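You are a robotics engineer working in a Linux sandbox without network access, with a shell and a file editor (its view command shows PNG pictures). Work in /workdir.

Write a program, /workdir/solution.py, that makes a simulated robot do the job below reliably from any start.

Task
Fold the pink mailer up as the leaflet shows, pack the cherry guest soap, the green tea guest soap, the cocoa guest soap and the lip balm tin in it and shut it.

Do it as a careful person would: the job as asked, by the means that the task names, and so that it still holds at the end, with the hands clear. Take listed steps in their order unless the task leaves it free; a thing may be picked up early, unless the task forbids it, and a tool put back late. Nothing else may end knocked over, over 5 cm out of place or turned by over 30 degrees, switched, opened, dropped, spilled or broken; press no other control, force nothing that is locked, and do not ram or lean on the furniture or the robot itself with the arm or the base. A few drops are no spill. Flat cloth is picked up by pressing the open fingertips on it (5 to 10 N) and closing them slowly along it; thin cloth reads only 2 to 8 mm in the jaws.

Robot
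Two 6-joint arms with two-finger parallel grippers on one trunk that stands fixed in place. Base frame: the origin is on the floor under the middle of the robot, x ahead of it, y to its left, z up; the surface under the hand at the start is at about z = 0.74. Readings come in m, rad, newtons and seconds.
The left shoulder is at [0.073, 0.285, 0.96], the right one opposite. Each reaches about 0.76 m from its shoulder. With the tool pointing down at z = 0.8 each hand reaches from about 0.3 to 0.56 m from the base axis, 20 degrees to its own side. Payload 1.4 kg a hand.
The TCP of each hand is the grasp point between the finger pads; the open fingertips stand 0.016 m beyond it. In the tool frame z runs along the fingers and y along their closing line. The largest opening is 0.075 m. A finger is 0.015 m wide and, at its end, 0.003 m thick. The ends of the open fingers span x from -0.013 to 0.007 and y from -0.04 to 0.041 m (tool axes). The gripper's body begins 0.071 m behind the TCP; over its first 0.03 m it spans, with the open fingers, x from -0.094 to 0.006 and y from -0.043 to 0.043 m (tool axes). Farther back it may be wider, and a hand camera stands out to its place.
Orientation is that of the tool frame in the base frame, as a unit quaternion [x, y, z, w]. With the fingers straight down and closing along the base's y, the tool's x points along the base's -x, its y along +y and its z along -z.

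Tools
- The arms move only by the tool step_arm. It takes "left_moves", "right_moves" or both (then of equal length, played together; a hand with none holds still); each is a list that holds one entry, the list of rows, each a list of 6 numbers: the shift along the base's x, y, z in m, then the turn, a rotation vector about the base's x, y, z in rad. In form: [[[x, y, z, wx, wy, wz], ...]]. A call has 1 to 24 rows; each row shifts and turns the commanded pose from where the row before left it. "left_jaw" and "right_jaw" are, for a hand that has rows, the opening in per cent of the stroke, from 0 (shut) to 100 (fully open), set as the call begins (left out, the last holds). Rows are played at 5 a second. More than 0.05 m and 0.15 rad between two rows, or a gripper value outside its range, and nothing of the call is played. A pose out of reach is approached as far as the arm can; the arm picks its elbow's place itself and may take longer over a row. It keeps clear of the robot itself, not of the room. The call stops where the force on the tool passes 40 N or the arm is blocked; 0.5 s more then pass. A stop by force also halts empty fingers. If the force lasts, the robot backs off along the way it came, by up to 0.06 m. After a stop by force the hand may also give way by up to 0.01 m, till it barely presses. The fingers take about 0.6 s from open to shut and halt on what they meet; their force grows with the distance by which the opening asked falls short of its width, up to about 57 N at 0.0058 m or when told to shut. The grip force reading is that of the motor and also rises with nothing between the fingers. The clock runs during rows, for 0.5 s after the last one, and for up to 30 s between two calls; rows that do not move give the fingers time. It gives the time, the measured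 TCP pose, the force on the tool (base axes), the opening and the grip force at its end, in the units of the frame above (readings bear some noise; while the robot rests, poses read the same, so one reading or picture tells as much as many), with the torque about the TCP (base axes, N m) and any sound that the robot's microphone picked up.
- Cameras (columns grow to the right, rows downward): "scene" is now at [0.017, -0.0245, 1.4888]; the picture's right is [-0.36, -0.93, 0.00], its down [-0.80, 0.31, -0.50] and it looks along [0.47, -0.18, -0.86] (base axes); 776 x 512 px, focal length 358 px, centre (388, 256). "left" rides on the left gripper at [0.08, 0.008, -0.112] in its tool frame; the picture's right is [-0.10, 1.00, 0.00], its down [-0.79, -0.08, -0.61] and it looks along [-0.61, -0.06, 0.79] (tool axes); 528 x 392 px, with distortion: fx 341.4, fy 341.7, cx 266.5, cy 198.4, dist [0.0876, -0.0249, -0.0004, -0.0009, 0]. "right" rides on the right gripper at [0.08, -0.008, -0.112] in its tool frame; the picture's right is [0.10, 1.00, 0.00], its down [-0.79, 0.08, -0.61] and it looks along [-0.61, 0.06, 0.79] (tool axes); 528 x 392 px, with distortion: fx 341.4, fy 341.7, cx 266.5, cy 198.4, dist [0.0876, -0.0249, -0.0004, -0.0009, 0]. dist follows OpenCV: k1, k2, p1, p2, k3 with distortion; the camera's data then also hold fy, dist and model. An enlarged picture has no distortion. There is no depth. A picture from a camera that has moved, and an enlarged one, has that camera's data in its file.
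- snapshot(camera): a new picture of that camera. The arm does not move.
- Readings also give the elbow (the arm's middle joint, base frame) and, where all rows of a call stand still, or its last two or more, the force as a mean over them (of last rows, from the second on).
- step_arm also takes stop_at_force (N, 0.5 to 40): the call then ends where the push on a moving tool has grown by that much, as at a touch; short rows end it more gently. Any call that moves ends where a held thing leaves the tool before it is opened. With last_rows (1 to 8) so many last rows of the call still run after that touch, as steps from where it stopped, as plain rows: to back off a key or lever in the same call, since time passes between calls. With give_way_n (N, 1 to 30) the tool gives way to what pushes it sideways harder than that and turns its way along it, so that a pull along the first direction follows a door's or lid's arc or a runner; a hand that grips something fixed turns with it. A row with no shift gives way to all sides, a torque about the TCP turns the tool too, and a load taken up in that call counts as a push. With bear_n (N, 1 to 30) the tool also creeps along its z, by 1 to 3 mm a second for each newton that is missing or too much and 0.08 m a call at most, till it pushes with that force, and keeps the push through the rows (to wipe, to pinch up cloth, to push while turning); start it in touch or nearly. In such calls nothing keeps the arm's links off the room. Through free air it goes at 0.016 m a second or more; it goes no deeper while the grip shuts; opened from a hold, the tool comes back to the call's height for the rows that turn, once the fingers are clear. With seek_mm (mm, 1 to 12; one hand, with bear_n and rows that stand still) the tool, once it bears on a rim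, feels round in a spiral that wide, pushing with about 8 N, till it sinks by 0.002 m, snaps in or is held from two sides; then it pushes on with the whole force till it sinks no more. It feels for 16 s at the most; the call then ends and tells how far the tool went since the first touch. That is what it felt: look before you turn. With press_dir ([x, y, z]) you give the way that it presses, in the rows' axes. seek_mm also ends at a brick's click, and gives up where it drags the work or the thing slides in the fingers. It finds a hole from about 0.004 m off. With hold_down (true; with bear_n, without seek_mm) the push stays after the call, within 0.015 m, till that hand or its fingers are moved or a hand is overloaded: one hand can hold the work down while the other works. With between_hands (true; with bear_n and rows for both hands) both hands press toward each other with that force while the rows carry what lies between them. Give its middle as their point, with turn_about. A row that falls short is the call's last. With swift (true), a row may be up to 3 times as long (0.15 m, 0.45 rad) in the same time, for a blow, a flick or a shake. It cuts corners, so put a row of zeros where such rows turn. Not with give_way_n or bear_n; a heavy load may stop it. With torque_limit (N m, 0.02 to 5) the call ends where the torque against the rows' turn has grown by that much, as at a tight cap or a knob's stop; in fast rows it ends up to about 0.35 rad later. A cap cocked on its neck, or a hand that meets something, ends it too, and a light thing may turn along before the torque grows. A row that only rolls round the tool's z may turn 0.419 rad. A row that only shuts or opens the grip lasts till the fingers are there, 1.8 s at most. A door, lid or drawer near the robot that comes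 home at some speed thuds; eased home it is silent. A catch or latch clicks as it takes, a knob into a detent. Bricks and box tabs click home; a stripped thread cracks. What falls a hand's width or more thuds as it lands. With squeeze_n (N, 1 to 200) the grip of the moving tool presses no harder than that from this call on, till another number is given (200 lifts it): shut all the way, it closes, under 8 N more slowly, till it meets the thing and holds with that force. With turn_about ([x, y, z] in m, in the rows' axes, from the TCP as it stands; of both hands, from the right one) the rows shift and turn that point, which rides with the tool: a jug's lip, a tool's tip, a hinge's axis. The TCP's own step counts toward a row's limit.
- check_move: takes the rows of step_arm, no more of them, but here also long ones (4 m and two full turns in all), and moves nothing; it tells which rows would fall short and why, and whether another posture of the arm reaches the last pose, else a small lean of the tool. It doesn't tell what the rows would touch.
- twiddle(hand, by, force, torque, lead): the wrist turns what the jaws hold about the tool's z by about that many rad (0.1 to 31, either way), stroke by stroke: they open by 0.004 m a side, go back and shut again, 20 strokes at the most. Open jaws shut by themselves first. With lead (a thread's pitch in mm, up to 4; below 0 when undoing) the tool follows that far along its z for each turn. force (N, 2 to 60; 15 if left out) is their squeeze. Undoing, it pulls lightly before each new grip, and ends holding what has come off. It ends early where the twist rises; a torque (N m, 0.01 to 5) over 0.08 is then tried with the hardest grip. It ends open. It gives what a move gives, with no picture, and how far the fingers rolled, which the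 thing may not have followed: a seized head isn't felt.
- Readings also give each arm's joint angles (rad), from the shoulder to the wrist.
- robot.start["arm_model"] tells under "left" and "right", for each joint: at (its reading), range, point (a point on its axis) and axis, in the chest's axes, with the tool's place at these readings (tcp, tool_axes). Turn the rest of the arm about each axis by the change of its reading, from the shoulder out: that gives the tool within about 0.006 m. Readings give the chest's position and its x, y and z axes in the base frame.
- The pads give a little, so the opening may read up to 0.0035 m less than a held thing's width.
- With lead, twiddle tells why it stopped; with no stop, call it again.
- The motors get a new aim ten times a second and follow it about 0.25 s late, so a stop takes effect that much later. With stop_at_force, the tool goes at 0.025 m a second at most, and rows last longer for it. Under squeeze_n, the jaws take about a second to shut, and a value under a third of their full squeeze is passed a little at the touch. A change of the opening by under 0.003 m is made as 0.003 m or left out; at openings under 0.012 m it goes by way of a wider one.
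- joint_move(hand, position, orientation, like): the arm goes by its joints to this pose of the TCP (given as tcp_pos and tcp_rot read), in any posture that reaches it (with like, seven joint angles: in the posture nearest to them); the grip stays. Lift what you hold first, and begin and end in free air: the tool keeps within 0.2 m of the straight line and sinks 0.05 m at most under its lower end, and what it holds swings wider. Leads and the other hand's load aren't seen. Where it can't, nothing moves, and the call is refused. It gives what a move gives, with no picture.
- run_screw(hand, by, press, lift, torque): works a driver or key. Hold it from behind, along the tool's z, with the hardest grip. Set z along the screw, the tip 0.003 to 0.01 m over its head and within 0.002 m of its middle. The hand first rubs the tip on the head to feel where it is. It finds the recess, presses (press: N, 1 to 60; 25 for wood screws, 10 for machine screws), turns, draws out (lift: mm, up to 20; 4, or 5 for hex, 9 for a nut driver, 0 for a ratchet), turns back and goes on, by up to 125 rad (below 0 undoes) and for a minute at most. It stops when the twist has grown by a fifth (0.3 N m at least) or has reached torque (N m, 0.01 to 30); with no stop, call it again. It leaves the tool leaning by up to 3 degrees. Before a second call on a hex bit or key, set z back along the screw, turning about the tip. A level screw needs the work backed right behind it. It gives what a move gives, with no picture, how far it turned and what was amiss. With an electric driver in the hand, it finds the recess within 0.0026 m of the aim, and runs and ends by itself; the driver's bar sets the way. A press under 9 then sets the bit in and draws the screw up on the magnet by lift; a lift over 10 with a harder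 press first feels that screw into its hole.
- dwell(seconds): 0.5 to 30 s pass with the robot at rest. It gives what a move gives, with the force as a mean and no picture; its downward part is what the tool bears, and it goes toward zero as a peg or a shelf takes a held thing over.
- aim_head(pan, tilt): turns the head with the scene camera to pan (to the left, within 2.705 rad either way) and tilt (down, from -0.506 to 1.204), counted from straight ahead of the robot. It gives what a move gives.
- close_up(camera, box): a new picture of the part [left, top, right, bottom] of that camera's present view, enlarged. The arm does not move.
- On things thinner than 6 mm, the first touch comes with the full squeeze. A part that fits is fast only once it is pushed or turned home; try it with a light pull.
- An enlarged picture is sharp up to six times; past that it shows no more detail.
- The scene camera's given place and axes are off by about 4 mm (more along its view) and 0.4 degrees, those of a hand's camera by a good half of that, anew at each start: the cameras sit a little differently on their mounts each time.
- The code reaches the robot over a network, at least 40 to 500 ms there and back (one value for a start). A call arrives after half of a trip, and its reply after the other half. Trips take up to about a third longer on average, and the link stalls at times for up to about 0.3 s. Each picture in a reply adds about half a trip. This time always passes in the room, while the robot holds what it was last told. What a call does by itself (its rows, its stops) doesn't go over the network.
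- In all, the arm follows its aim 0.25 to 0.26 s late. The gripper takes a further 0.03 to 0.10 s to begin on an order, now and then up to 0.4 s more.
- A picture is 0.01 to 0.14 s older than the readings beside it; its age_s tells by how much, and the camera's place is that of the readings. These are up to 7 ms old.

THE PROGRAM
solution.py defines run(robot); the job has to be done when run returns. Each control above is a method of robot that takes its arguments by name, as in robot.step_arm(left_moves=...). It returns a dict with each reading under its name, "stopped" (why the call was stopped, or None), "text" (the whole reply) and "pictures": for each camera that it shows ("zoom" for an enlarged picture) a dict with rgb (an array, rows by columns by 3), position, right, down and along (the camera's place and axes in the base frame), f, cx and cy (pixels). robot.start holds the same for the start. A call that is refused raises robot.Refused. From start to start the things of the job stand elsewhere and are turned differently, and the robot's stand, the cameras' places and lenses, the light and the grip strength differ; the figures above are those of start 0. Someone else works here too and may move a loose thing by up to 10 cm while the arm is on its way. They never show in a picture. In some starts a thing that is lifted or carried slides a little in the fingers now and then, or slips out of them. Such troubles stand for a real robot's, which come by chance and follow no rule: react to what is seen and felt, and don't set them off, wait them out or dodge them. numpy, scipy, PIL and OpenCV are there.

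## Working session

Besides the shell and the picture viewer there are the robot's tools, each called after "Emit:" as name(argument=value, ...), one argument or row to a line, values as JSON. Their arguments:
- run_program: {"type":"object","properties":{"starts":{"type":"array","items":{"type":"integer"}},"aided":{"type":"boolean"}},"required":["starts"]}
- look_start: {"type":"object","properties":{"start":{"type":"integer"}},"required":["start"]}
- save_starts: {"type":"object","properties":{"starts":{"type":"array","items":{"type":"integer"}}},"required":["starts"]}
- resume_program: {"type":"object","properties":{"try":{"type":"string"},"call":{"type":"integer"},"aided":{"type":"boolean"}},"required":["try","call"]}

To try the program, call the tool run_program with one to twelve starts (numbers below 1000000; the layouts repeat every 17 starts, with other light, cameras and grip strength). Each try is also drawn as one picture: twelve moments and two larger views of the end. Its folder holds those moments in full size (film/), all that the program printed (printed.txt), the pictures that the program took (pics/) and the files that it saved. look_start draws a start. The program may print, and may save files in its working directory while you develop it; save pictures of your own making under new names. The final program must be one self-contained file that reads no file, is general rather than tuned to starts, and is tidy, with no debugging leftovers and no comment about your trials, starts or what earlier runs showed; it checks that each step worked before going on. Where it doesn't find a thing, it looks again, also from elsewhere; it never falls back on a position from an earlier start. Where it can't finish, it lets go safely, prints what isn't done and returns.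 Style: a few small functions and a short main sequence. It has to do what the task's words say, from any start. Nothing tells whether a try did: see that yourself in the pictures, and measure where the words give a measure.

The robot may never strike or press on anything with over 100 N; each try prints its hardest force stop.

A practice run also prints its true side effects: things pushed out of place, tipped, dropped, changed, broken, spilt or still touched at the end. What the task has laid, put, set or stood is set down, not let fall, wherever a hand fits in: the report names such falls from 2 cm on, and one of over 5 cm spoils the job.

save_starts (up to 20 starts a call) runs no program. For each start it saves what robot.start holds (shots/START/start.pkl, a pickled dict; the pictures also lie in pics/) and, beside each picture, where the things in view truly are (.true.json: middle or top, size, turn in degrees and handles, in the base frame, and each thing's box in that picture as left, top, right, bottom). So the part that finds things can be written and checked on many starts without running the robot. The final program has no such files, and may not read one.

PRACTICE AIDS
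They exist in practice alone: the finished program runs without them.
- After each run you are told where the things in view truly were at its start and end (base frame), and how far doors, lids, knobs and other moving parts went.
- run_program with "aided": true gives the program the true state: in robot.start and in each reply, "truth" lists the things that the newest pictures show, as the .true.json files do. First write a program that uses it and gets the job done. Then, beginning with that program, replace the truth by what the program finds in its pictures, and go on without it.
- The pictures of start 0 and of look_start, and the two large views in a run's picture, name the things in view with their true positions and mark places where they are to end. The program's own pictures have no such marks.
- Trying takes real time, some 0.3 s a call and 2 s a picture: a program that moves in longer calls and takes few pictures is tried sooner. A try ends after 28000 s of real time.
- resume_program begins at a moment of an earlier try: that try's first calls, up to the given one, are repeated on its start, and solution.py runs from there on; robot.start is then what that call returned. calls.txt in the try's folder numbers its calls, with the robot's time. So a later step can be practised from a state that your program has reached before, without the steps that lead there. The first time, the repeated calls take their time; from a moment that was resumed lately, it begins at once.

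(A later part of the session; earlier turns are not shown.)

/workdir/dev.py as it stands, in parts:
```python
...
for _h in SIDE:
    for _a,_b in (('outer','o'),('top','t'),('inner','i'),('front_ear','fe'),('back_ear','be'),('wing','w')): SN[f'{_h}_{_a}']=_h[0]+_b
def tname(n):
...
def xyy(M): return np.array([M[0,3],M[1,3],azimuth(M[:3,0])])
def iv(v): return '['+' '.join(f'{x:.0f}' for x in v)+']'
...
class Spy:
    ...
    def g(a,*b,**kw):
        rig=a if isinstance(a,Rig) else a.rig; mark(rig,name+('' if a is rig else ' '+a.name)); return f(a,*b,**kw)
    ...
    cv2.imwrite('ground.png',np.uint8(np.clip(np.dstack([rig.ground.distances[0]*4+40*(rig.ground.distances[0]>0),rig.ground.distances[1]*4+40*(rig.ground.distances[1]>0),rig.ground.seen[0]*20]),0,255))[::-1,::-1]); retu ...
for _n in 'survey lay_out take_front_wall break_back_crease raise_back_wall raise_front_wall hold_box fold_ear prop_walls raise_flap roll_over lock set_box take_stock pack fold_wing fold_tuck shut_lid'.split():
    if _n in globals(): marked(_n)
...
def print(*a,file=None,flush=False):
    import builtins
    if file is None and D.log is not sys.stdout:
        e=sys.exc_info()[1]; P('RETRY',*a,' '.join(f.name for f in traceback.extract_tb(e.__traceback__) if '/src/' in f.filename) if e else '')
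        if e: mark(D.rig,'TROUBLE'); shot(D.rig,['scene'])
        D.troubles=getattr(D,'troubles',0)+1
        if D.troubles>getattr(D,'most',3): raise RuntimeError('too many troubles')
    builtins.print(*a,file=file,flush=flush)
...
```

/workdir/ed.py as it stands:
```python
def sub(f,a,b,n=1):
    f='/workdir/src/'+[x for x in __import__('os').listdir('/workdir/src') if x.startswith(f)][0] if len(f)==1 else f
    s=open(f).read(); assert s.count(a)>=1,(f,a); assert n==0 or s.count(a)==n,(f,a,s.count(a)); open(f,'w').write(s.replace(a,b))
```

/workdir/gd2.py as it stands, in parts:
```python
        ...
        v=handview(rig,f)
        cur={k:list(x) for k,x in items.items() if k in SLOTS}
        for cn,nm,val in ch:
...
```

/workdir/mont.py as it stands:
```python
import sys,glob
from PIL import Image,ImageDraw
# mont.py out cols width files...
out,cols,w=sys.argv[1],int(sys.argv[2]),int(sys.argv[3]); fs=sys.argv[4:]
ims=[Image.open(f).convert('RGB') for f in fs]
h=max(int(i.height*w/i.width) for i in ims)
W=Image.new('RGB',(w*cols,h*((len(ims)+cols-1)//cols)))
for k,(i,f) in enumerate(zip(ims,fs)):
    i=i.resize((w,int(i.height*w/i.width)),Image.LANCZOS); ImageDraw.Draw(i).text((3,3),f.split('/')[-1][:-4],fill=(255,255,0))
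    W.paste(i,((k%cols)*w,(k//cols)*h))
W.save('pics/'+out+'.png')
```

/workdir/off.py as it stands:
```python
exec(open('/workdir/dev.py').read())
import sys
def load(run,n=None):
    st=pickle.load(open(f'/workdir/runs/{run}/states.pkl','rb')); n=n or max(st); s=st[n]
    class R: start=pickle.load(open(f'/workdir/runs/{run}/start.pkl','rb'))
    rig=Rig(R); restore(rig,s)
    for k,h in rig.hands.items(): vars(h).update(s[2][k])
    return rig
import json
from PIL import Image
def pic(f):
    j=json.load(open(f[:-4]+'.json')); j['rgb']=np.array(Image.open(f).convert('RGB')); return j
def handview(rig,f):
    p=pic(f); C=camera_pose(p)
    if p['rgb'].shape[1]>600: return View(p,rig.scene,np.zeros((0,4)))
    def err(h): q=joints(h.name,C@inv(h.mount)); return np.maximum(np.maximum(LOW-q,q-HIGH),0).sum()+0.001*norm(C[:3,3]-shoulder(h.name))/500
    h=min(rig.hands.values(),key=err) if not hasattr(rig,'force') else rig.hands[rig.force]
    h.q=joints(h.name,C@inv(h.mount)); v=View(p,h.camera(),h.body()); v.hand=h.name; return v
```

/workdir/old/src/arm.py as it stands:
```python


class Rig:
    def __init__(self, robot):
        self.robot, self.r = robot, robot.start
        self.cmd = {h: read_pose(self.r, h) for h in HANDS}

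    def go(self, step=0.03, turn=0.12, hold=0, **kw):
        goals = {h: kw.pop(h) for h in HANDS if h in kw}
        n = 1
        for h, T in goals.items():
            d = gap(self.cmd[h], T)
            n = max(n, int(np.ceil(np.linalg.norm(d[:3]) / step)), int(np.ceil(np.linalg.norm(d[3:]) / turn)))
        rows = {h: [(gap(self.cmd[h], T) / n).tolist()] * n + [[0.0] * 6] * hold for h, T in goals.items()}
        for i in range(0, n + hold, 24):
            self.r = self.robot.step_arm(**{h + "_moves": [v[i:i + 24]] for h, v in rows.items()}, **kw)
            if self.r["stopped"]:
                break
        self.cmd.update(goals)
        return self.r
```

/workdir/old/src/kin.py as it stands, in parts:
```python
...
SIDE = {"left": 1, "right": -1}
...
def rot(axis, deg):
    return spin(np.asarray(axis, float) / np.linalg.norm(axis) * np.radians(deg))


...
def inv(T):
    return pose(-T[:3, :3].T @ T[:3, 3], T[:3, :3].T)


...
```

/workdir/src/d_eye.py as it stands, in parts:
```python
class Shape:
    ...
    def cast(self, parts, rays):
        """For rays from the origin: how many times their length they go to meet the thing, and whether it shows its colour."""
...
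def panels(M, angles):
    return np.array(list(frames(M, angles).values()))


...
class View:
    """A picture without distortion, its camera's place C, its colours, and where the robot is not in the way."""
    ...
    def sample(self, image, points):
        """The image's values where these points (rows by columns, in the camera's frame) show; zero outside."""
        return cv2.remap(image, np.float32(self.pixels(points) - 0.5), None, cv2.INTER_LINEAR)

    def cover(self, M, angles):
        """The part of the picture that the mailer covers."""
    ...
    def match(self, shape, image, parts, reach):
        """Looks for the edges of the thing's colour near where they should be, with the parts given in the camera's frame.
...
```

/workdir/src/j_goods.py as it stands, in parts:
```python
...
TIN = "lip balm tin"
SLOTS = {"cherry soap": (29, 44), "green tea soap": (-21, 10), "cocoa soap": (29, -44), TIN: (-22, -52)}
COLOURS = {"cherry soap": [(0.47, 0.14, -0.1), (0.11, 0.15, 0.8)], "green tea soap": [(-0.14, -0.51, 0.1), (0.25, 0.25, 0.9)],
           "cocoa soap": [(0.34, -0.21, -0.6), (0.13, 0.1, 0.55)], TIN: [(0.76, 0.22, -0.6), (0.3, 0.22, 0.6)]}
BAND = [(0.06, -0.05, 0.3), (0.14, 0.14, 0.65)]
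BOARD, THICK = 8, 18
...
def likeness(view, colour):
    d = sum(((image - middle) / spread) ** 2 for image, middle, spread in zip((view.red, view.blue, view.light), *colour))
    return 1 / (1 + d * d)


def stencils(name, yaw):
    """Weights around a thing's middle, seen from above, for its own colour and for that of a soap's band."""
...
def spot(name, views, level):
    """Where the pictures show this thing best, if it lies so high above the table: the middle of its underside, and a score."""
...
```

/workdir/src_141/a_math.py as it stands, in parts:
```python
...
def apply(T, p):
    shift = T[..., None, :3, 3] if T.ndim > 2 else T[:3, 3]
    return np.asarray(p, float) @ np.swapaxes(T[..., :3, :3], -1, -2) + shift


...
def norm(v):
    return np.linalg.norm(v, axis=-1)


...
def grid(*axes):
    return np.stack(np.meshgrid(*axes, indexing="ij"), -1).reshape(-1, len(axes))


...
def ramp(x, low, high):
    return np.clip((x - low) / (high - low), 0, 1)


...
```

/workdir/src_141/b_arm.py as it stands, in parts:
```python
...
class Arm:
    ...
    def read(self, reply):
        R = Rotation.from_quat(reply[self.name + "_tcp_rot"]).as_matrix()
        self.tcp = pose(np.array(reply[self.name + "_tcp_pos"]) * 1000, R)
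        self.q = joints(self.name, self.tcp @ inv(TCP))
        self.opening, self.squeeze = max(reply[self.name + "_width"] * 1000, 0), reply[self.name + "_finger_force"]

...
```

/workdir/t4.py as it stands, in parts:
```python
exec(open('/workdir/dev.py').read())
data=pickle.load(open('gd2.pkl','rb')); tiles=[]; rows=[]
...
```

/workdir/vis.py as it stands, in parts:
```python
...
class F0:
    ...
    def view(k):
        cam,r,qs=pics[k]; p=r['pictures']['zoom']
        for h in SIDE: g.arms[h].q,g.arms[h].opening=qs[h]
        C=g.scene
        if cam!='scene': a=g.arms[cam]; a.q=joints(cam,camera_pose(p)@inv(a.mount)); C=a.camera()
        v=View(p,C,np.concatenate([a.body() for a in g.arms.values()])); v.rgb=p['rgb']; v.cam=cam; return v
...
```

View /workdir/pics/m.png

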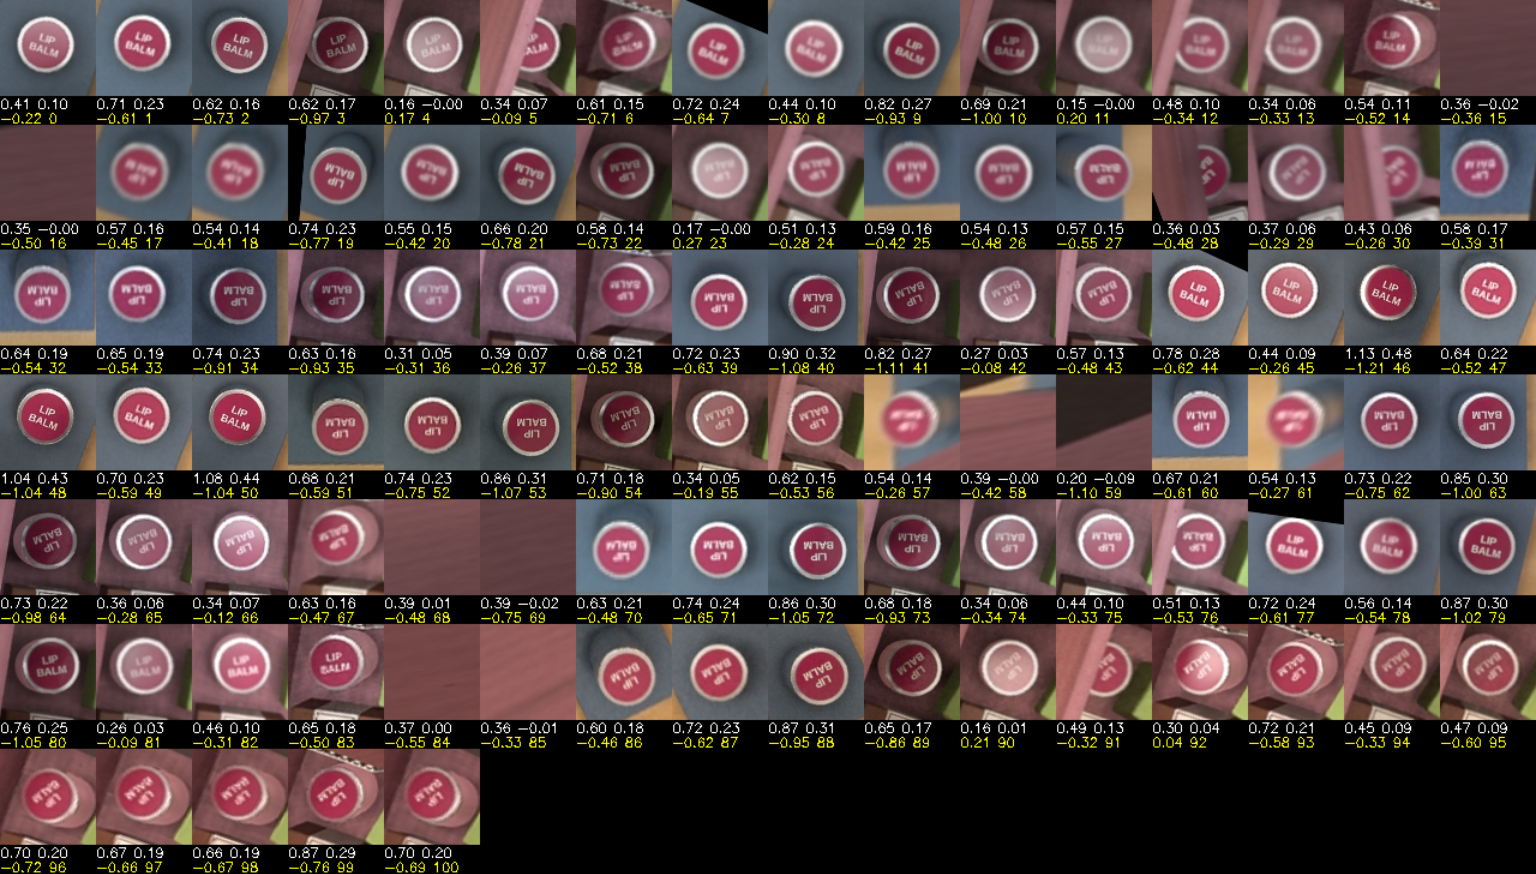

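```bash
cd /workdir; cp src/j_goods.py /tmp/j_old.py; python3 - <<'E'
from ed import sub
sub('j','''def stencils(name, yaw):
    """Weights around a thing's middle, seen from above, for its own colour and for that of a soap's band."""
    u, v, _ = abs(grid(np.arange(-20, 21), np.arange(-20, 21), [0]).reshape(41, 41, 3) * 2.5 @ rot(Z, yaw)).transpose(2, 0, 1)
    r = np.hypot(u, v) - 16 if name == TIN else np.maximum(u - 31, v - 21)
    inside = ramp(r, 1.2, -1.2)
    ring, own, band = (np.float32(m / m.sum()) for m in (ramp(r, 2, 5) * (r < 11), inside * ramp(u, 12, 15), inside * ramp(u, 15, 12)))
    return [np.float32(inside / inside.sum()) - 2 * ring] if name == TIN else [own - ring, band - 0.7 * ring - 0.5 * own]
''','''def average(image, weights):
    return cv2.filter2D(image, -1, np.float32(weights / weights.sum()))


def soap_scores(own, band, yaw):
    """How much each place, seen from above, is like the middle of a soap with its white band."""
    u, v, _ = abs(PATCH @ rot(Z, yaw)).transpose(2, 0, 1)
    r = np.maximum(u - 31, v - 21)
    ring, ends, middle = ramp(r, 2, 5) * (r < 11), ramp(r, 1.2, -1.2) * ramp(u, 12, 15), ramp(r, 1.2, -1.2) * ramp(u, 15, 12)
    scores = average(own, ends) - average(own, ring), average(band, middle) - 0.7 * average(band, ring) - 0.5 * average(band, ends)
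    return np.minimum(*scores) + 0.3 * np.maximum(*scores)


def tin_scores(own, white):
    """The same for the tin: a red disc within a bright rim."""
    r = norm(PATCH)
    rings = np.array([[average(white, ramp(norm(PATCH - rot(Z, a) @ X * radius), 2.6, 0)) for a in range(0, 360, 30)]
                      for radius in (17.5, 13, 23)])
    rim = ramp(rings[0] - rings[1:].max(0), 0, 0.25).mean(0)
    return np.maximum(average(own, ramp(r, 17, 15)) - 2 * average(own, ramp(r, 18, 21) * (r < 27)), 0) + 1.2 * rim - 0.3
''')
sub('j','''        sums += weight * [view.sample(image, points) for image in (likeness(view, COLOURS[name]), likeness(view, BAND), view.free)]
''','''        white = view.light - view.red if name == TIN else likeness(view, BAND)
        sums += weight * [view.sample(image, points) for image in (likeness(view, COLOURS[name]), white, view.free)]
''')
sub('j','''    scores = np.array([[cv2.filter2D(image, -1, k) for image, k in zip(images, stencils(name, yaw))] for yaw in yaws])
    scores = 1.5 * scores[:, 0] if name == TIN else scores.min(1) + 0.3 * scores.max(1)
''','''    scores = np.array([tin_scores(*images) if name == TIN else soap_scores(*images, yaw) for yaw in yaws])
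''')
sub('j','''reshape(260, 600, 3)
''','''reshape(260, 600, 3)
PATCH = 2.5 * grid(np.arange(-20, 21), np.arange(-20, 21), [0]).reshape(41, 41, 3)
''')
sub('j','TIN: [(0.76, 0.22, -0.6), (0.3, 0.22, 0.6)]','TIN: [(0.85, 0.3, -0.75), (0.4, 0.28, 0.75)]')
E
cat > t5.py <<'E'
exec(open('/workdir/dev.py').read())
data=pickle.load(open('gd2.pkl','rb')); good=[]; bad=[]; t0=time.time()
names=sys.argv[1:] or [TIN]
for name in SLOTS:
  if name[:3] not in [n[:3] for n in names]: continue
  good=[]; bad=[]; n=0
  for f,v,tr,M in data:
    v=View(*v); T=tr[name]
    if T[2,3]>752: continue
    pts=apply(inv(v.C),grid(np.arange(-16,17,4),np.arange(-16,17,4),[18]).reshape(9,9,3)+T[:3,3])
    vis=v.sample(v.free,pts).mean()>.95 and MAILER.cast(inv(v.C)@panels(M,{**{f'{h}_{k}':90 for h in SIDE for k in ('outer','top','inner','front_ear','back_ear')},'front':90,'back':90}),pts.reshape(-1,3))[0].min()>1
    F,s=spot(name,[v],BOARD); e=norm((F-T)[:2,3]); box=T[2,3]<745.5
    if e<12: good.append((round(float(s),2),'BI'[int(box)],vis,f[-28:-9].replace('/pics','')))
    else: bad.append((round(float(s),2),'BI'[int(box)],vis,f[-28:-9].replace('/pics',''),iv((inv(M)@F)[:2,3])))
  print(name,'found',len(good),'lowest visible',*[g for g in sorted(good) if g[2]][:8],sep='\n  '); print(' median',np.median([g[0] for g in good]),'missed though visible',*[b for b in bad if b[2]],'worst false',*sorted(bad)[-6:],sep='\n  ')
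print(time.time()-t0)
E
python3 t5.py
```

```text
Traceback (most recent call last):
  File "/workdir/t5.py", line 15, in <module>
    print(name,'found',len(good),'lowest visible',*[g for g in sorted(good) if g[2]][:8],sep='\n  '); print(' median',np.median([g[0] for g in good]),'missed though visible',*[b for b in bad if b[2]],'worst false',*sorted(bad)[-6:],sep='\n  ')
    ~~~~~^^^^^^^^^^^^^^^^^^^^^^^^^^^^^^^^^^^^^^^^^^^^^^^^^^^^^^^^^^^^^^^^^^^^^^^^^^^^^^^^^^^^^^^^^^^
TypeError: print() got an unexpected keyword argument 'sep'
```

```bash
cd /workdir; sed -i '1a from builtins import print' t5.py; python3 t5.py che gre coc lip
```

```text
Traceback (most recent call last):
  File "/workdir/t5.py", line 9, in <module>
    v=View(*v); T=tr[name]
                  ~~^^^^^^
KeyError: 'cherry soap'
```

```bash
cd /workdir; sed -i 's/cur={k:list(x) for k,x in items.items() if k in SLOTS}/cur={s:list(x) for k,x in items.items() for s in SLOTS if k[:5]==s[:5] and "board" not in k}/' gd2.py; python3 gd2.py >/dev/null; python3 t5.py che gre coc lip
```

```text
Still running in the background as job /tmp/bash_jobs.1000/ab4d255fd81d (pid 20968).
```

```bash
nproc; cat /tmp/bash_jobs.1000/ab4d255fd81d/stdout; ps aux | grep python | head -5; free -g | head -2
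```

```text
2
agent    21117  0.0  0.0   4320  2684 ?        S    08:19   0:00 grep python
               total        used        free      shared  buff/cache   available
Mem:               3           0           2           0           0           3
```

```bash
cd /workdir; kill -- -$(cat /tmp/bash_jobs.1000/ab4d255fd81d/pid); python3 - <<'E'
from ed import sub
sub('j','''def average(image, weights):
    return cv2.filter2D(image, -1, np.float32(weights / weights.sum()))
''','''def average(image, *zones):
    """For each place, a sum of the image's means over zones around it, each given with its factor."""
    return cv2.filter2D(image, -1, np.float32(sum(factor * zone / zone.sum() for factor, zone in zones)))
''')
sub('j','''average(own, ends) - average(own, ring), average(band, middle) - 0.7 * average(band, ring) - 0.5 * average(band, ends)''','''average(own, (1, ends), (-1, ring)), average(band, (1, middle), (-0.7, ring), (-0.5, ends))''')
sub('j','''    rings = np.array([[average(white, ramp(norm(PATCH - rot(Z, a) @ X * radius), 2.6, 0)) for a in range(0, 360, 30)]
                      for radius in (17.5, 13, 23)])
''','''    rings = np.array([[average(white, (1, ramp(norm(PATCH - rot(Z, a) @ X * radius), 2.6, 0))) for a in range(0, 360, 30)]
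                      for radius in (17.5, 13, 23)])
''')
sub('j','''average(own, ramp(r, 17, 15)) - 2 * average(own, ramp(r, 18, 21) * (r < 27)), 0)''','''average(own, (1, ramp(r, 17, 15)), (-2, ramp(r, 18, 21) * (r < 27))), 0)''')
E
time timeout 500 python3 t5.py lip
```

```text
lip balm tin
  found
  105
  lowest visible
  (0.4, 'B', np.True_, '42_start15/403')
  (0.46, 'I', np.True_, '142_start0/455')
  (0.5, 'B', np.True_, '42_start15/335')
  (0.56, 'I', np.True_, '42_start15/451')
  (0.57, 'I', np.True_, '42_start11/412')
  (0.6, 'I', np.True_, '141_start8/434')
  (0.71, 'B', np.True_, '42_start12/479')
  (0.71, 'I', np.True_, '41_start13/413')
 median
  1.01
  missed though visible
  worst false
  (0.16, 'B', np.False_, '42_start12/423', '[42 -20]')
  (0.17, 'B', np.False_, '141_start8/363', '[32 29]')
  (0.18, 'B', np.False_, '142_start9/364', '[-43 265]')
  (0.2, 'B', np.False_, '42_start11/329', '[-95 289]')
  (0.2, 'B', np.False_, '42_start15/390', '[242 -33]')
  (0.21, 'B', np.False_, '42_start12/415', '[-49 309]')
70.75391340255737
real	1m11.413s
user	1m10.216s
sys	0m1.886s
```

```bash
cd /workdir; python3 - <<'E'
from ed import sub
sub('j','+ 1.2 * rim - 0.3','+ 1.2 * rim - 0.2')
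sub('e','''        stopped = self.reply["stopped"] or next((name for name in self.reply if "out of reach" in name), None)
''','''        stopped = self.reply["stopped"]
''')
sub('f','''    if count > 50 and share > 0.35:
        rig.M, rig.angles = M, angles
    return count > 50 and share > 0.35
''','''    found = share > 0.35 and count * share > 22
    if found:
        rig.M, rig.angles = M, angles
    return found
''')
E
(python3 t5.py che gre coc > t5.out 2>&1 &) ; grep -n '===' runs/142_start6/log.txt | cut -c1-60 | tr '\n' ';'; sed -n '/=== .* hold_box/,$p' runs/142_start6/log.txt | awk '$1>=165 || $1=="==="|| $1 ~ /^(place|sweep|choose|RETRY|LAG)/' | sed -n '/=== 1[6-9][0-9]/,$p' | cut -c1-190 | head -75
```

```text
2:=== 0 survey t=0 real=0;4:=== 50 lay_out t=63 real=96;35:=== 82 take_front_wall left t=101 real=165;49:=== 99 break_back_crease left t=127 real=213;55:=== 105 raise_back_wall right t=138 real=249;56:=== 105 hold_box left t=138 real=249;68:=== 116 raise_front_wall left t=152 real=293;90:=== 140 raise_front_wall left t=192 real=417;93:=== 142 hold_box left t=195 real=430;98:=== 147 fold_ear right t=202 real=456;104:=== 153 fold_ear right t=218 real=513;110:=== 160 prop_walls right t=233 real=575;131:=== 194 hold_box right t=271 real=689;136:=== 199 fold_ear left t=275 real=700;142:=== 207 fold_ear left t=293 real=735;147:=== 216 TROUBLE t=301 real=757;152:=== 224 take_stock t=315 real=799;154:=== 227 hold_box right t=317 real=807;159:=== 232 fold_ear left t=322 real=825;166:=== 238 fold_ear left t=335 real=858;173:=== 246 raise_flap left t=355 real=914;187:=== 262 TROUBLE t=371 real=965;192:=== 268 take_stock t=378 real=984;194:=== 271 hold_box right t=380 real=991;199:=== 276 fold_ear left t=386 real=1012;206:=== 282 raise_flap left t=399 real=1047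;225:=== 296 roll_over left t=412 real=1091;246:=== 306 lock left t=425 real=1132;258:=== 311 TROUBLE t=434 real=1159;271:=== 319 take_stock t=444 real=1188;275:=== 322 hold_box right t=446 real=1196;281:=== 331 roll_over left t=456 real=1224;289:=== 338 lock left t=465 real=1251;296:=== 343 TROUBLE t=474 real=1275;321:=== 344 FAILED t=474 real=1276;=== 160 prop_walls right t=233 real=575
165 track  174/0.47 47/0.13 moved [-0 -0 0] err [-0.6 -1.3 -0.1] B74(65) 
166 stand_walls/prop_walls r[41 100 32]P[-0 -0 1]w50.7/0 
167 stand_walls/prop_walls r[39 100 23]P[-1 -0 1]w50.7/0 
168 stand_walls/prop_walls r[37 101 17]P[0 0 -8]w50.7/0 
169 stand_walls/prop_walls r[38 104 17]P[-2 -0 -6]w6.5/3 rfe=90 rbe=84
170 prop_walls/withdraw l[-68 18 42]P[-0 0 -1]w2.7/59 
171 prop_walls/withdraw l[-67 19 42]P[-0 0 -1]w29.6/0 
172 prop_walls/withdraw l[-69 39 90]P[-0 0 0]w29.6/0 
175 track  335/0.85 moved [-0 0 0] err [-0.6 -1.1 -0. ] B65(65) 
   sweep l 70>-80 70>-80 70>-100 70>-100 [15 263 58 4 99]
176 arrive/travel l[143 273 140]P[-1 1 1]  order[483 129 744 0 0]
179 track  316/0.91 moved [-0 -0 -0] err [-0.9 -1.5 -0.1]  
180 prop_walls/stand_lid l[84 93 150]P[-2 0 0] rbe=88 B=87 lw=2 M[404 -151 -4 0]
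182 track  229/0.74 moved [2 -3 -2] err [-0.8 -1.8  0.3] B85(87) 
183 prop_walls/stand_lid l[71 98 143]P[-1 -0 -0] B=90
185 track  264/0.83 moved [-0 -0 0] err [-0.8 -2.   0.3] B89(90) 
186 stand_walls/prop_walls r[40 98 16]P[-3 -0 -5]w2.0/59 rbe=89
187 stand_walls/prop_walls l[100 105 138]P[-0 1 1] 
193 track  315/0.87 moved [-0 1 0] err [-1.2 -2.1  0.4] B90(90) 
194 keep_hold/press_down r[41 99 16]P[0 0 -9]w2.0/59 
=== 194 hold_box right t=271 real=689
   place l [414 -146 -3] -> [414 -161 -3] 3.3 [35 95 26 99] [24 87 9 99] rim 17
195 hold_box/shift r[44 107 17]P[-1 1 -1]w2.0/59 rfe=84 rbe=86 M[409 -153 -6 1]
196 hold_box/press_down r[42 92 16]P[-1 1 -7]w2.0/59 F=85
199 track  297/0.81 moved [5 12 -2] err [-1.7 -2.3  0.4] rfe90(83) 
=== 199 fold_ear left t=275 real=700
   sweep l 50>-60 50>-60 50>-60 50>-60 50>-60 50>-60 50>-60 50>-60 50>-60 50>-60 60>-80 60>-80 [32 62 32 10 99]
204 track  309/0.75 moved [1 -0 -0] err [-1.  -2.3  0.2] rfe90(83) 
205 fold_ear/push_round l[-42 70 30]P[-0 -6 -3] lfe=27 F=92 rfe=72 rbe=74 M[440 -162 -22 0]
206 fold_ear/push_round l[-42 70 30]P[-0 -6 -3] 
207 fold_ear/push_round l[-42 148 80]P[-1 2 2] lfe=12
=== 207 fold_ear left t=293 real=735
   sweep l 40>-80 40>-80 40>-80 40>-80 40>-80 40>-80 40>-60 50>-60 50>-60 50>-60 50>-60 50>-60 [20 141 17 9 99]
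211 track FAIL 53/0.19 90/0.22 moved [0 0 0] err [-33.    6.7  16.2] lfe87(12) F84(92) rfe90(72) rbe90(73) 
216 track  62/0.14 392/0.78 moved [32 -10 -16] err [-1.1 -3.3 -0.2] lfe87(12) rfe90(72) rbe89(73) 
RETRY Trouble: the left hand finds no clear way. attempt fold_box fold_side fold_ears fold_ear push_round arrive travel route require
=== 216 TROUBLE t=301 real=757
218 let_go/withdraw l[-108 75 225]P[0 -0 -0] 
219 let_go/withdraw l[-108 75 225]P[0 -0 -0]w40.1/0 
220 let_go/withdraw l[-103 73 302]P[-0 1 0]w40.1/0 
224 clear_hands/press_down r[40 105 16]P[-2 1 -6]w2.0/59 F=79 rfe=78 rbe=81 M[445 -166 -26 0]
=== 224 take_stock t=315 real=799
227 track  323/0.71 moved [5 0 -3] err [-0.2  1.   0.8] lfe78(12) lo25(0) lbe-4(-1) rfe90(78) ro-2(0) rbe82(81) lw-18(1) L1(0) rw0(1) T-2(-0) 
=== 227 hold_box right t=317 real=807
   place l [456 -159 -24] -> [456 -159 -12] 5.0 [33 155 26 99] [29 102 6 99] rim 39
228 hold_box/shift r[55 91 18]P[7 -2 -9]w2.0/58 F=75 B=88 M[447 -157 -18 0]
229 hold_box/press_down r[34 101 17]P[8 0 -17]w2.0/59 rfe=76
232 track  306/0.67 moved [2 10 -5] err [-1.   1.8  0.3] lfe78(12) lo24(0) rfe90(76) lw-16(1) 
=== 232 fold_ear left t=322 real=825
   sweep l 40>-80 40>-80 40>-80 50>-80 50>-80 50>-80 50>-80 50>-80 50>-80 50>-80 50>-80 50>-80 [30 190 41 12 99]
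233 arrive/travel l[-38 144 68]P[1 -0 -0] rbe=80
235 track  318/0.64 moved [1 -1 -0] err [-0.2  0.9  0.1] lfe78(12) lo24(-0) rfe90(76) lw-16(1) 
236 fold_ear/push_round l[-58 62 13]P[0 -0 -1] lfe=11 M[449 -157 -18 0]
237 fold_ear/push_round l[-58 62 13]P[0 -0 -1] 
238 fold_ear/push_round l[-35 115 78]P[0 -0 1] 
=== 238 fold_ear left t=335 real=858
   sweep l 40>-40 40>-20 40>-20 30>-40 40>-60 40>-60 40>-60 30>-60 20>-40 20>-40 30>-40 30>-40 [14 231 40 7 65]
242 track  216/0.75 moved [1 -2 -0] err [-1.2 -0.9 -0.2] lfe87(11) lo24(-0) rfe90(76) lw-16(1) 
243 fold_ear/push_round l[18 94 19]P[-0 -0 1] lbe=106
244 fold_ear/push_round l[47 66 24]P[1 -1 0] lbe=156 rfe=75 M[451 -157 -19 0]
245 fold_ear/push_round l[47 66 24]P[1 -1 0] 
246 fold_ear/push_round l[26 145 80]P[-1 1 1] lbe=89
=== 246 raise_flap left t=355 real=914
251 track  210/0.46 209/0.46 moved [3 1 -0] err [-0.2  0.6  0.3] lfe87(11) lo24(0) rfe90(75) lw-15(1) 
252 fold_side/raise_flap r[44 109 17]P[0 -1 -3]w2.0/59 ro=12 M[453 -159 -19 12]
253 fold_side/raise_flap l[-23 196 19]P[1 -1 -1]  green[532 120 757 -1 0]
254 raise_flap/press_down r[42 106 16]P[-4 2 -4]w2.0/59 li=14 lt=15 lo=5 rfe=76 ro=3 M[454 -157 -19 3]
   LAG 0.16
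255 fold_side/raise_flap l[-15 176 25]P[1 -3 -1] lt=34
256 fold_side/raise_flap l[-13 171 22]P[2 -8 -1] li=11 lt=37
257 fold_side/raise_flap l[-2 166 23]P[3 -11 1] li=10 lt=42 M[458 -164 -22 2]
258 fold_side/raise_flap l[13 158 22]P[2 -12 -1] li=7 lt=61 rfe=74 ro=1 M[462 -172 -24 1]
259 fold_side/raise_flap l[8 141 81]P[-1 -4 3] lfe=12 li=10 lt=88 rfe=76 M[459 -170 -22 2]
260 fold_side/raise_flap l[9 169 86]P[1 -3 0] li=0 lt=51 lo=-0 rfe=74 M[459 -171 -23 0]
```

```bash
cd /workdir; for d in runs/14[12]_start*; do echo "## $d"; awk '/=== .* prop_walls/{p=1} p&&/hold_box\/press_down/{print} p&&/=== .* fold_ear/{n++} p&&n==1&&/push_round/{print} n==2{exit}' $d/log.txt | grep -v 'P\[[-0-9 ]*\] $' | cut -c1-130; done
```

```text
## runs/141_start0
170 hold_box/press_down r[40 96 16]P[0 0 -8]w2.0/57 
177 fold_ear/push_round l[-46 64 22]P[-1 -2 -2] lfe=154
179 fold_ear/push_round l[-35 147 85]P[0 0 -0] lfe=88
## runs/141_start10
## runs/141_start13
188 hold_box/press_down r[38 102 15]P[0 -0 -9]w2.1/48 
195 fold_ear/push_round l[-48 63 22]P[-1 -1 -1] lfe=158
197 fold_ear/push_round l[-32 144 81]P[-1 2 3] lfe=90
## runs/141_start15
## runs/141_start2
190 hold_box/press_down r[45 101 11]P[-1 0 -7]w2.2/59 
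198 fold_ear/push_round l[-40 65 20]P[-1 -1 0] lfe=154
200 fold_ear/push_round l[-36 149 77]P[-0 1 1] lfe=89
## runs/141_start3
187 hold_box/press_down r[41 89 15]P[-1 1 -7]w2.1/50 F=85
195 fold_ear/push_round l[-41 66 27]P[-1 -2 -1] lfe=151
197 fold_ear/push_round l[-43 147 81]P[-1 3 3] lfe=86
## runs/141_start5
202 hold_box/press_down r[39 99 15]P[-1 0 -7]w2.2/53 
210 fold_ear/push_round l[-40 66 24]P[-1 -2 -1] lfe=156
212 fold_ear/push_round l[-43 149 77]P[-1 1 1] lfe=89
## runs/141_start8
212 hold_box/press_down r[35 100 14]P[-1 0 -8]w2.3/53 
219 fold_ear/push_round l[-40 63 22]P[-1 -1 0] lfe=155
221 fold_ear/push_round l[-35 147 79]P[-0 2 2] lfe=89
## runs/142_start0
179 hold_box/press_down r[37 98 15]P[-0 0 -8]w2.0/57 
187 fold_ear/push_round l[-36 72 22]P[-0 -1 2] lfe=143
188 fold_ear/push_round l[-41 64 23]P[-1 -2 -1] lfe=153
189 fold_ear/push_round l[-40 149 79]P[-0 0 0] lfe=86
## runs/142_start1
199 hold_box/press_down r[53 101 6]P[-0 0 -9]w2.1/53 
207 fold_ear/push_round l[-42 65 21]P[-0 -1 1] lfe=156
209 fold_ear/push_round l[-38 149 78]P[-0 -0 1] lfe=89
## runs/142_start10
166 hold_box/press_down r[38 100 15]P[-0 0 -9]w2.2/54 
174 fold_ear/push_round l[-48 66 22]P[-1 -2 -2] lfe=156
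176 fold_ear/push_round l[-36 150 83]P[-0 0 0] lfe=89
## runs/142_start11
164 hold_box/press_down r[37 97 15]P[-0 0 -9]w2.0/60 
171 fold_ear/push_round l[-44 65 19]P[-1 -2 -2] lfe=158
173 fold_ear/push_round l[-41 141 86]P[-1 2 2] lfe=91
## runs/142_start12
249 hold_box/press_down r[36 99 16]P[0 0 -9]w2.2/57 
257 fold_ear/push_round l[-43 64 25]P[-1 -2 -2] lfe=156
259 fold_ear/push_round l[-40 148 81]P[-0 2 2] lfe=90
## runs/142_start14
187 hold_box/press_down r[52 100 6]P[-1 0 -8]w2.1/60 
194 fold_ear/push_round l[-39 65 20]P[-1 -2 -0] lfe=151
196 fold_ear/push_round l[-42 148 78]P[-2 2 1] lfe=86
## runs/142_start15
176 hold_box/press_down l[40 99 15]P[0 0 -9]w2.2/51 
183 fold_ear/push_round r[-34 71 22]P[-1 0 1] rfe=144
184 fold_ear/push_round r[-41 62 22]P[-1 1 1] rfe=158
185 fold_ear/push_round r[-40 148 77]P[-2 2 2] rfe=90
## runs/142_start16
180 hold_box/press_down r[38 99 14]P[0 0 -9]w2.1/55 
188 fold_ear/push_round l[-37 65 25]P[-2 -1 -0] lfe=149
190 fold_ear/push_round l[-40 145 78]P[-2 4 2] lfe=86
## runs/142_start4
## runs/142_start6
196 hold_box/press_down r[42 92 16]P[-1 1 -7]w2.0/59 F=85
205 fold_ear/push_round l[-42 70 30]P[-0 -6 -3] lfe=27 F=92 rfe=72 rbe=74 M[440 -162 -22 0]
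207 fold_ear/push_round l[-42 148 80]P[-1 2 2] lfe=12
## runs/142_start7
196 hold_box/press_down r[40 100 16]P[-1 0 -8]w2.1/60 
204 fold_ear/push_round l[-39 65 24]P[-1 -2 -1] lfe=151
205 fold_ear/push_round l[-41 65 23]P[-1 -1 -0] lfe=154
206 fold_ear/push_round l[-40 146 80]P[-2 3 3] lfe=88
## runs/142_start9
213 hold_box/press_down r[35 98 15]P[-0 0 -8]w2.3/57 
221 fold_ear/push_round l[-39 65 24]P[-1 -1 0] lfe=154
223 fold_ear/push_round l[-40 148 77]P[-1 1 1] lfe=88
```

```bash
cd /workdir; cat > tv.py <<'E'
exec(open('/workdir/dev.py').read())
out=[]
for f in sys.argv[1:]:
    r,n=f.split(':'); before,M,ang,seen,mt,gauge,loose,vs=pickle.load(open(f'runs/{r}/track{int(n):03d}.pkl','rb'))
    for i,v in enumerate(vs):
        cv2.imwrite(f'/tmp/{n}_{i}.png',v[0]['rgb'][...,::-1]); out.append(f'/tmp/{n}_{i}.png')
os.system(f'python3 mont.py m {2 if len(out)<5 else 4} {700 if len(out)<5 else 390} '+' '.join(out))
E
python3 tv.py 142_start6:199 142_start6:204; cat t5.out
```

```text
(no output)
```

View /workdir/pics/m.png

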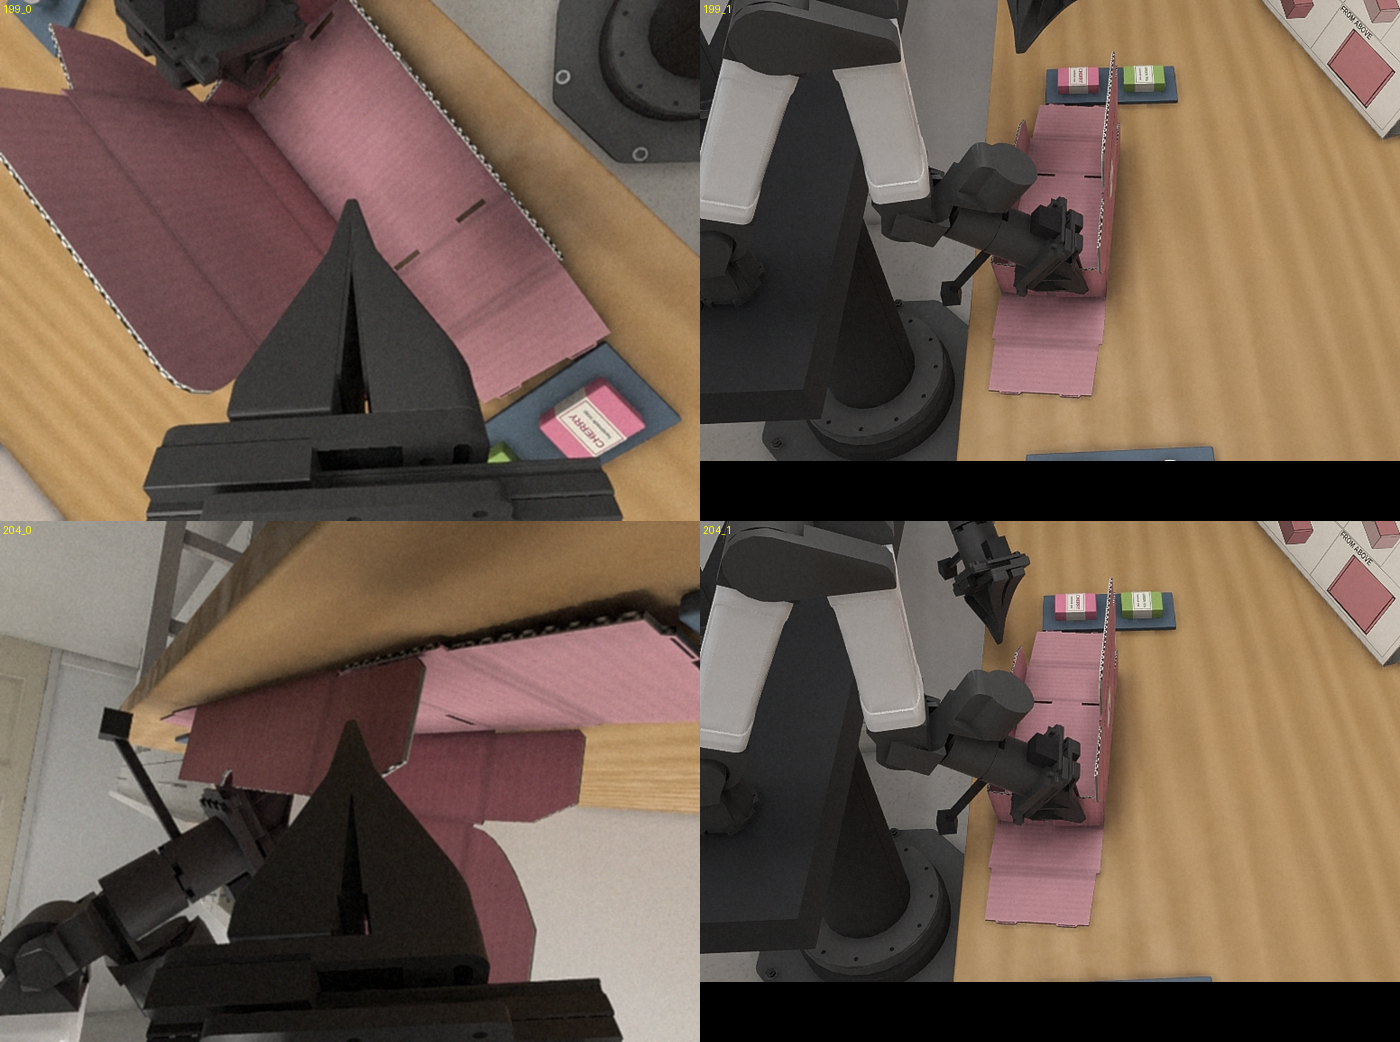

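```bash
cd /workdir; cat t5.out; ls runs/14[12]_start*/track*.pkl | wc -l; cat > t6.py <<'E'
exec(open('/workdir/dev.py').read())
before,M,ang,seen,mt,gauge,loose,vs=pickle.load(open('runs/142_start6/track227.pkl','rb'))
vs=[View(*v) for v in vs]
t=time.time()
for _ in range(10): p=panels(M,ang)
print(time.time()-t); t=time.time()
for v in vs:
    for _ in range(10): r=v.match(MAILER,v.pink,inv(v.C)@p,4)
    print(time.time()-t,len(r[0]),r[2],len(MAILER.points)); t=time.time()
    for _ in range(10): (v.cover(M,ang)*v.pink).sum()
    print(time.time()-t); t=time.time()
print(seen)
E
python3 t6.py
```

```text
763
0.0029745101928710938
0.03260684013366699 160 185 1900
0.006364107131958008
0.03892350196838379 206 273 1900
0.0069277286529541016
{'left_front_ear': 12.4, 'left_inner': 0.9, 'left_top': 0.8, 'left_outer': 0.0, 'front': 78.9, 'left_back_ear': -1.0, 'right_front_ear': 78.4, 'right_inner': -0.0, 'right_top': 0.1, 'right_outer': 0.0, 'right_back_ear': 81.4, 'back': 88.8, 'left_wing': 1.3, 'lid': 0.3, 'right_wing': 1.3, 'tuck': -0.4}
```

```bash
cd /workdir; cat > t7.py <<'E'
exec(open('/workdir/dev.py').read())
A=np.arange(-20,125,4.); out=[]
fs=sorted(glob.glob('runs/14[12]_start*/track*.pkl'))
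for f in fs:
    before,M,ang,seen,mt,gauge,loose,vs=pickle.load(open(f,'rb'))
    if not mt or abs(xyy(M)-mt[:3]-gauge).max()>6 or seen.get('back',0)<40: continue
    log=open(f[:f.rindex('/')]+'/log.txt').read(); n=int(f[-7:-4]); stage=[m[2] for m in re.finditer(r'=== (\d+) (\w+ ?[lr]?)',log) if int(m[1])<n][-1]
    names=[]
    if stage[:-2] in ('fold_ear','raise_flap','prop_walls') and not loose: names=[('left' if stage[-1]=='l' else 'right')+k for k in ('_front_ear','_back_ear')]
    if stage[:-2]=='fold_wing' and loose: names=list(loose)
    if stage[:-2]=='shut_lid' or stage[:10]=='take_stock': names=['lid','tuck','left_wing','right_wing']
    if not names: continue
    vs=[View(*v) for v in vs]
    weights=[(2*v.pink-1)*v.clear*(norm(v.C[:3,3]-M[:3,3])/v.f)**2 for v in vs]
    for name in names:
        rows=[]
        for a in A:
            an={**ang,name:a}
            if name=='lid': an={**ang,**{k:seen[k] for k in ('tuck','left_wing','right_wing')},name:a}
            elif len(names)==4: an={**ang,**{k:seen[k] for k in names},name:a}
            p=panels(M,an)
            r=[v.match(MAILER,v.pink,inv(v.C)@p,2) for v in vs]
            rows.append((sum(len(x[0]) for x in r),sum(x[2] for x in r),sum((v.cover(M,an)*w).sum() for v,w in zip(vs,weights))))
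        out.append((f[5:-4].replace('/track',':'),stage,name,seen[name],np.array(rows)))
pickle.dump(out,open('t7.pkl','wb')); print(len(out))
E
time timeout 550 python3 t7.py; cat t5.out
```

```text
687
real	3m41.306s
user	3m28.061s
sys	0m0.607s
```

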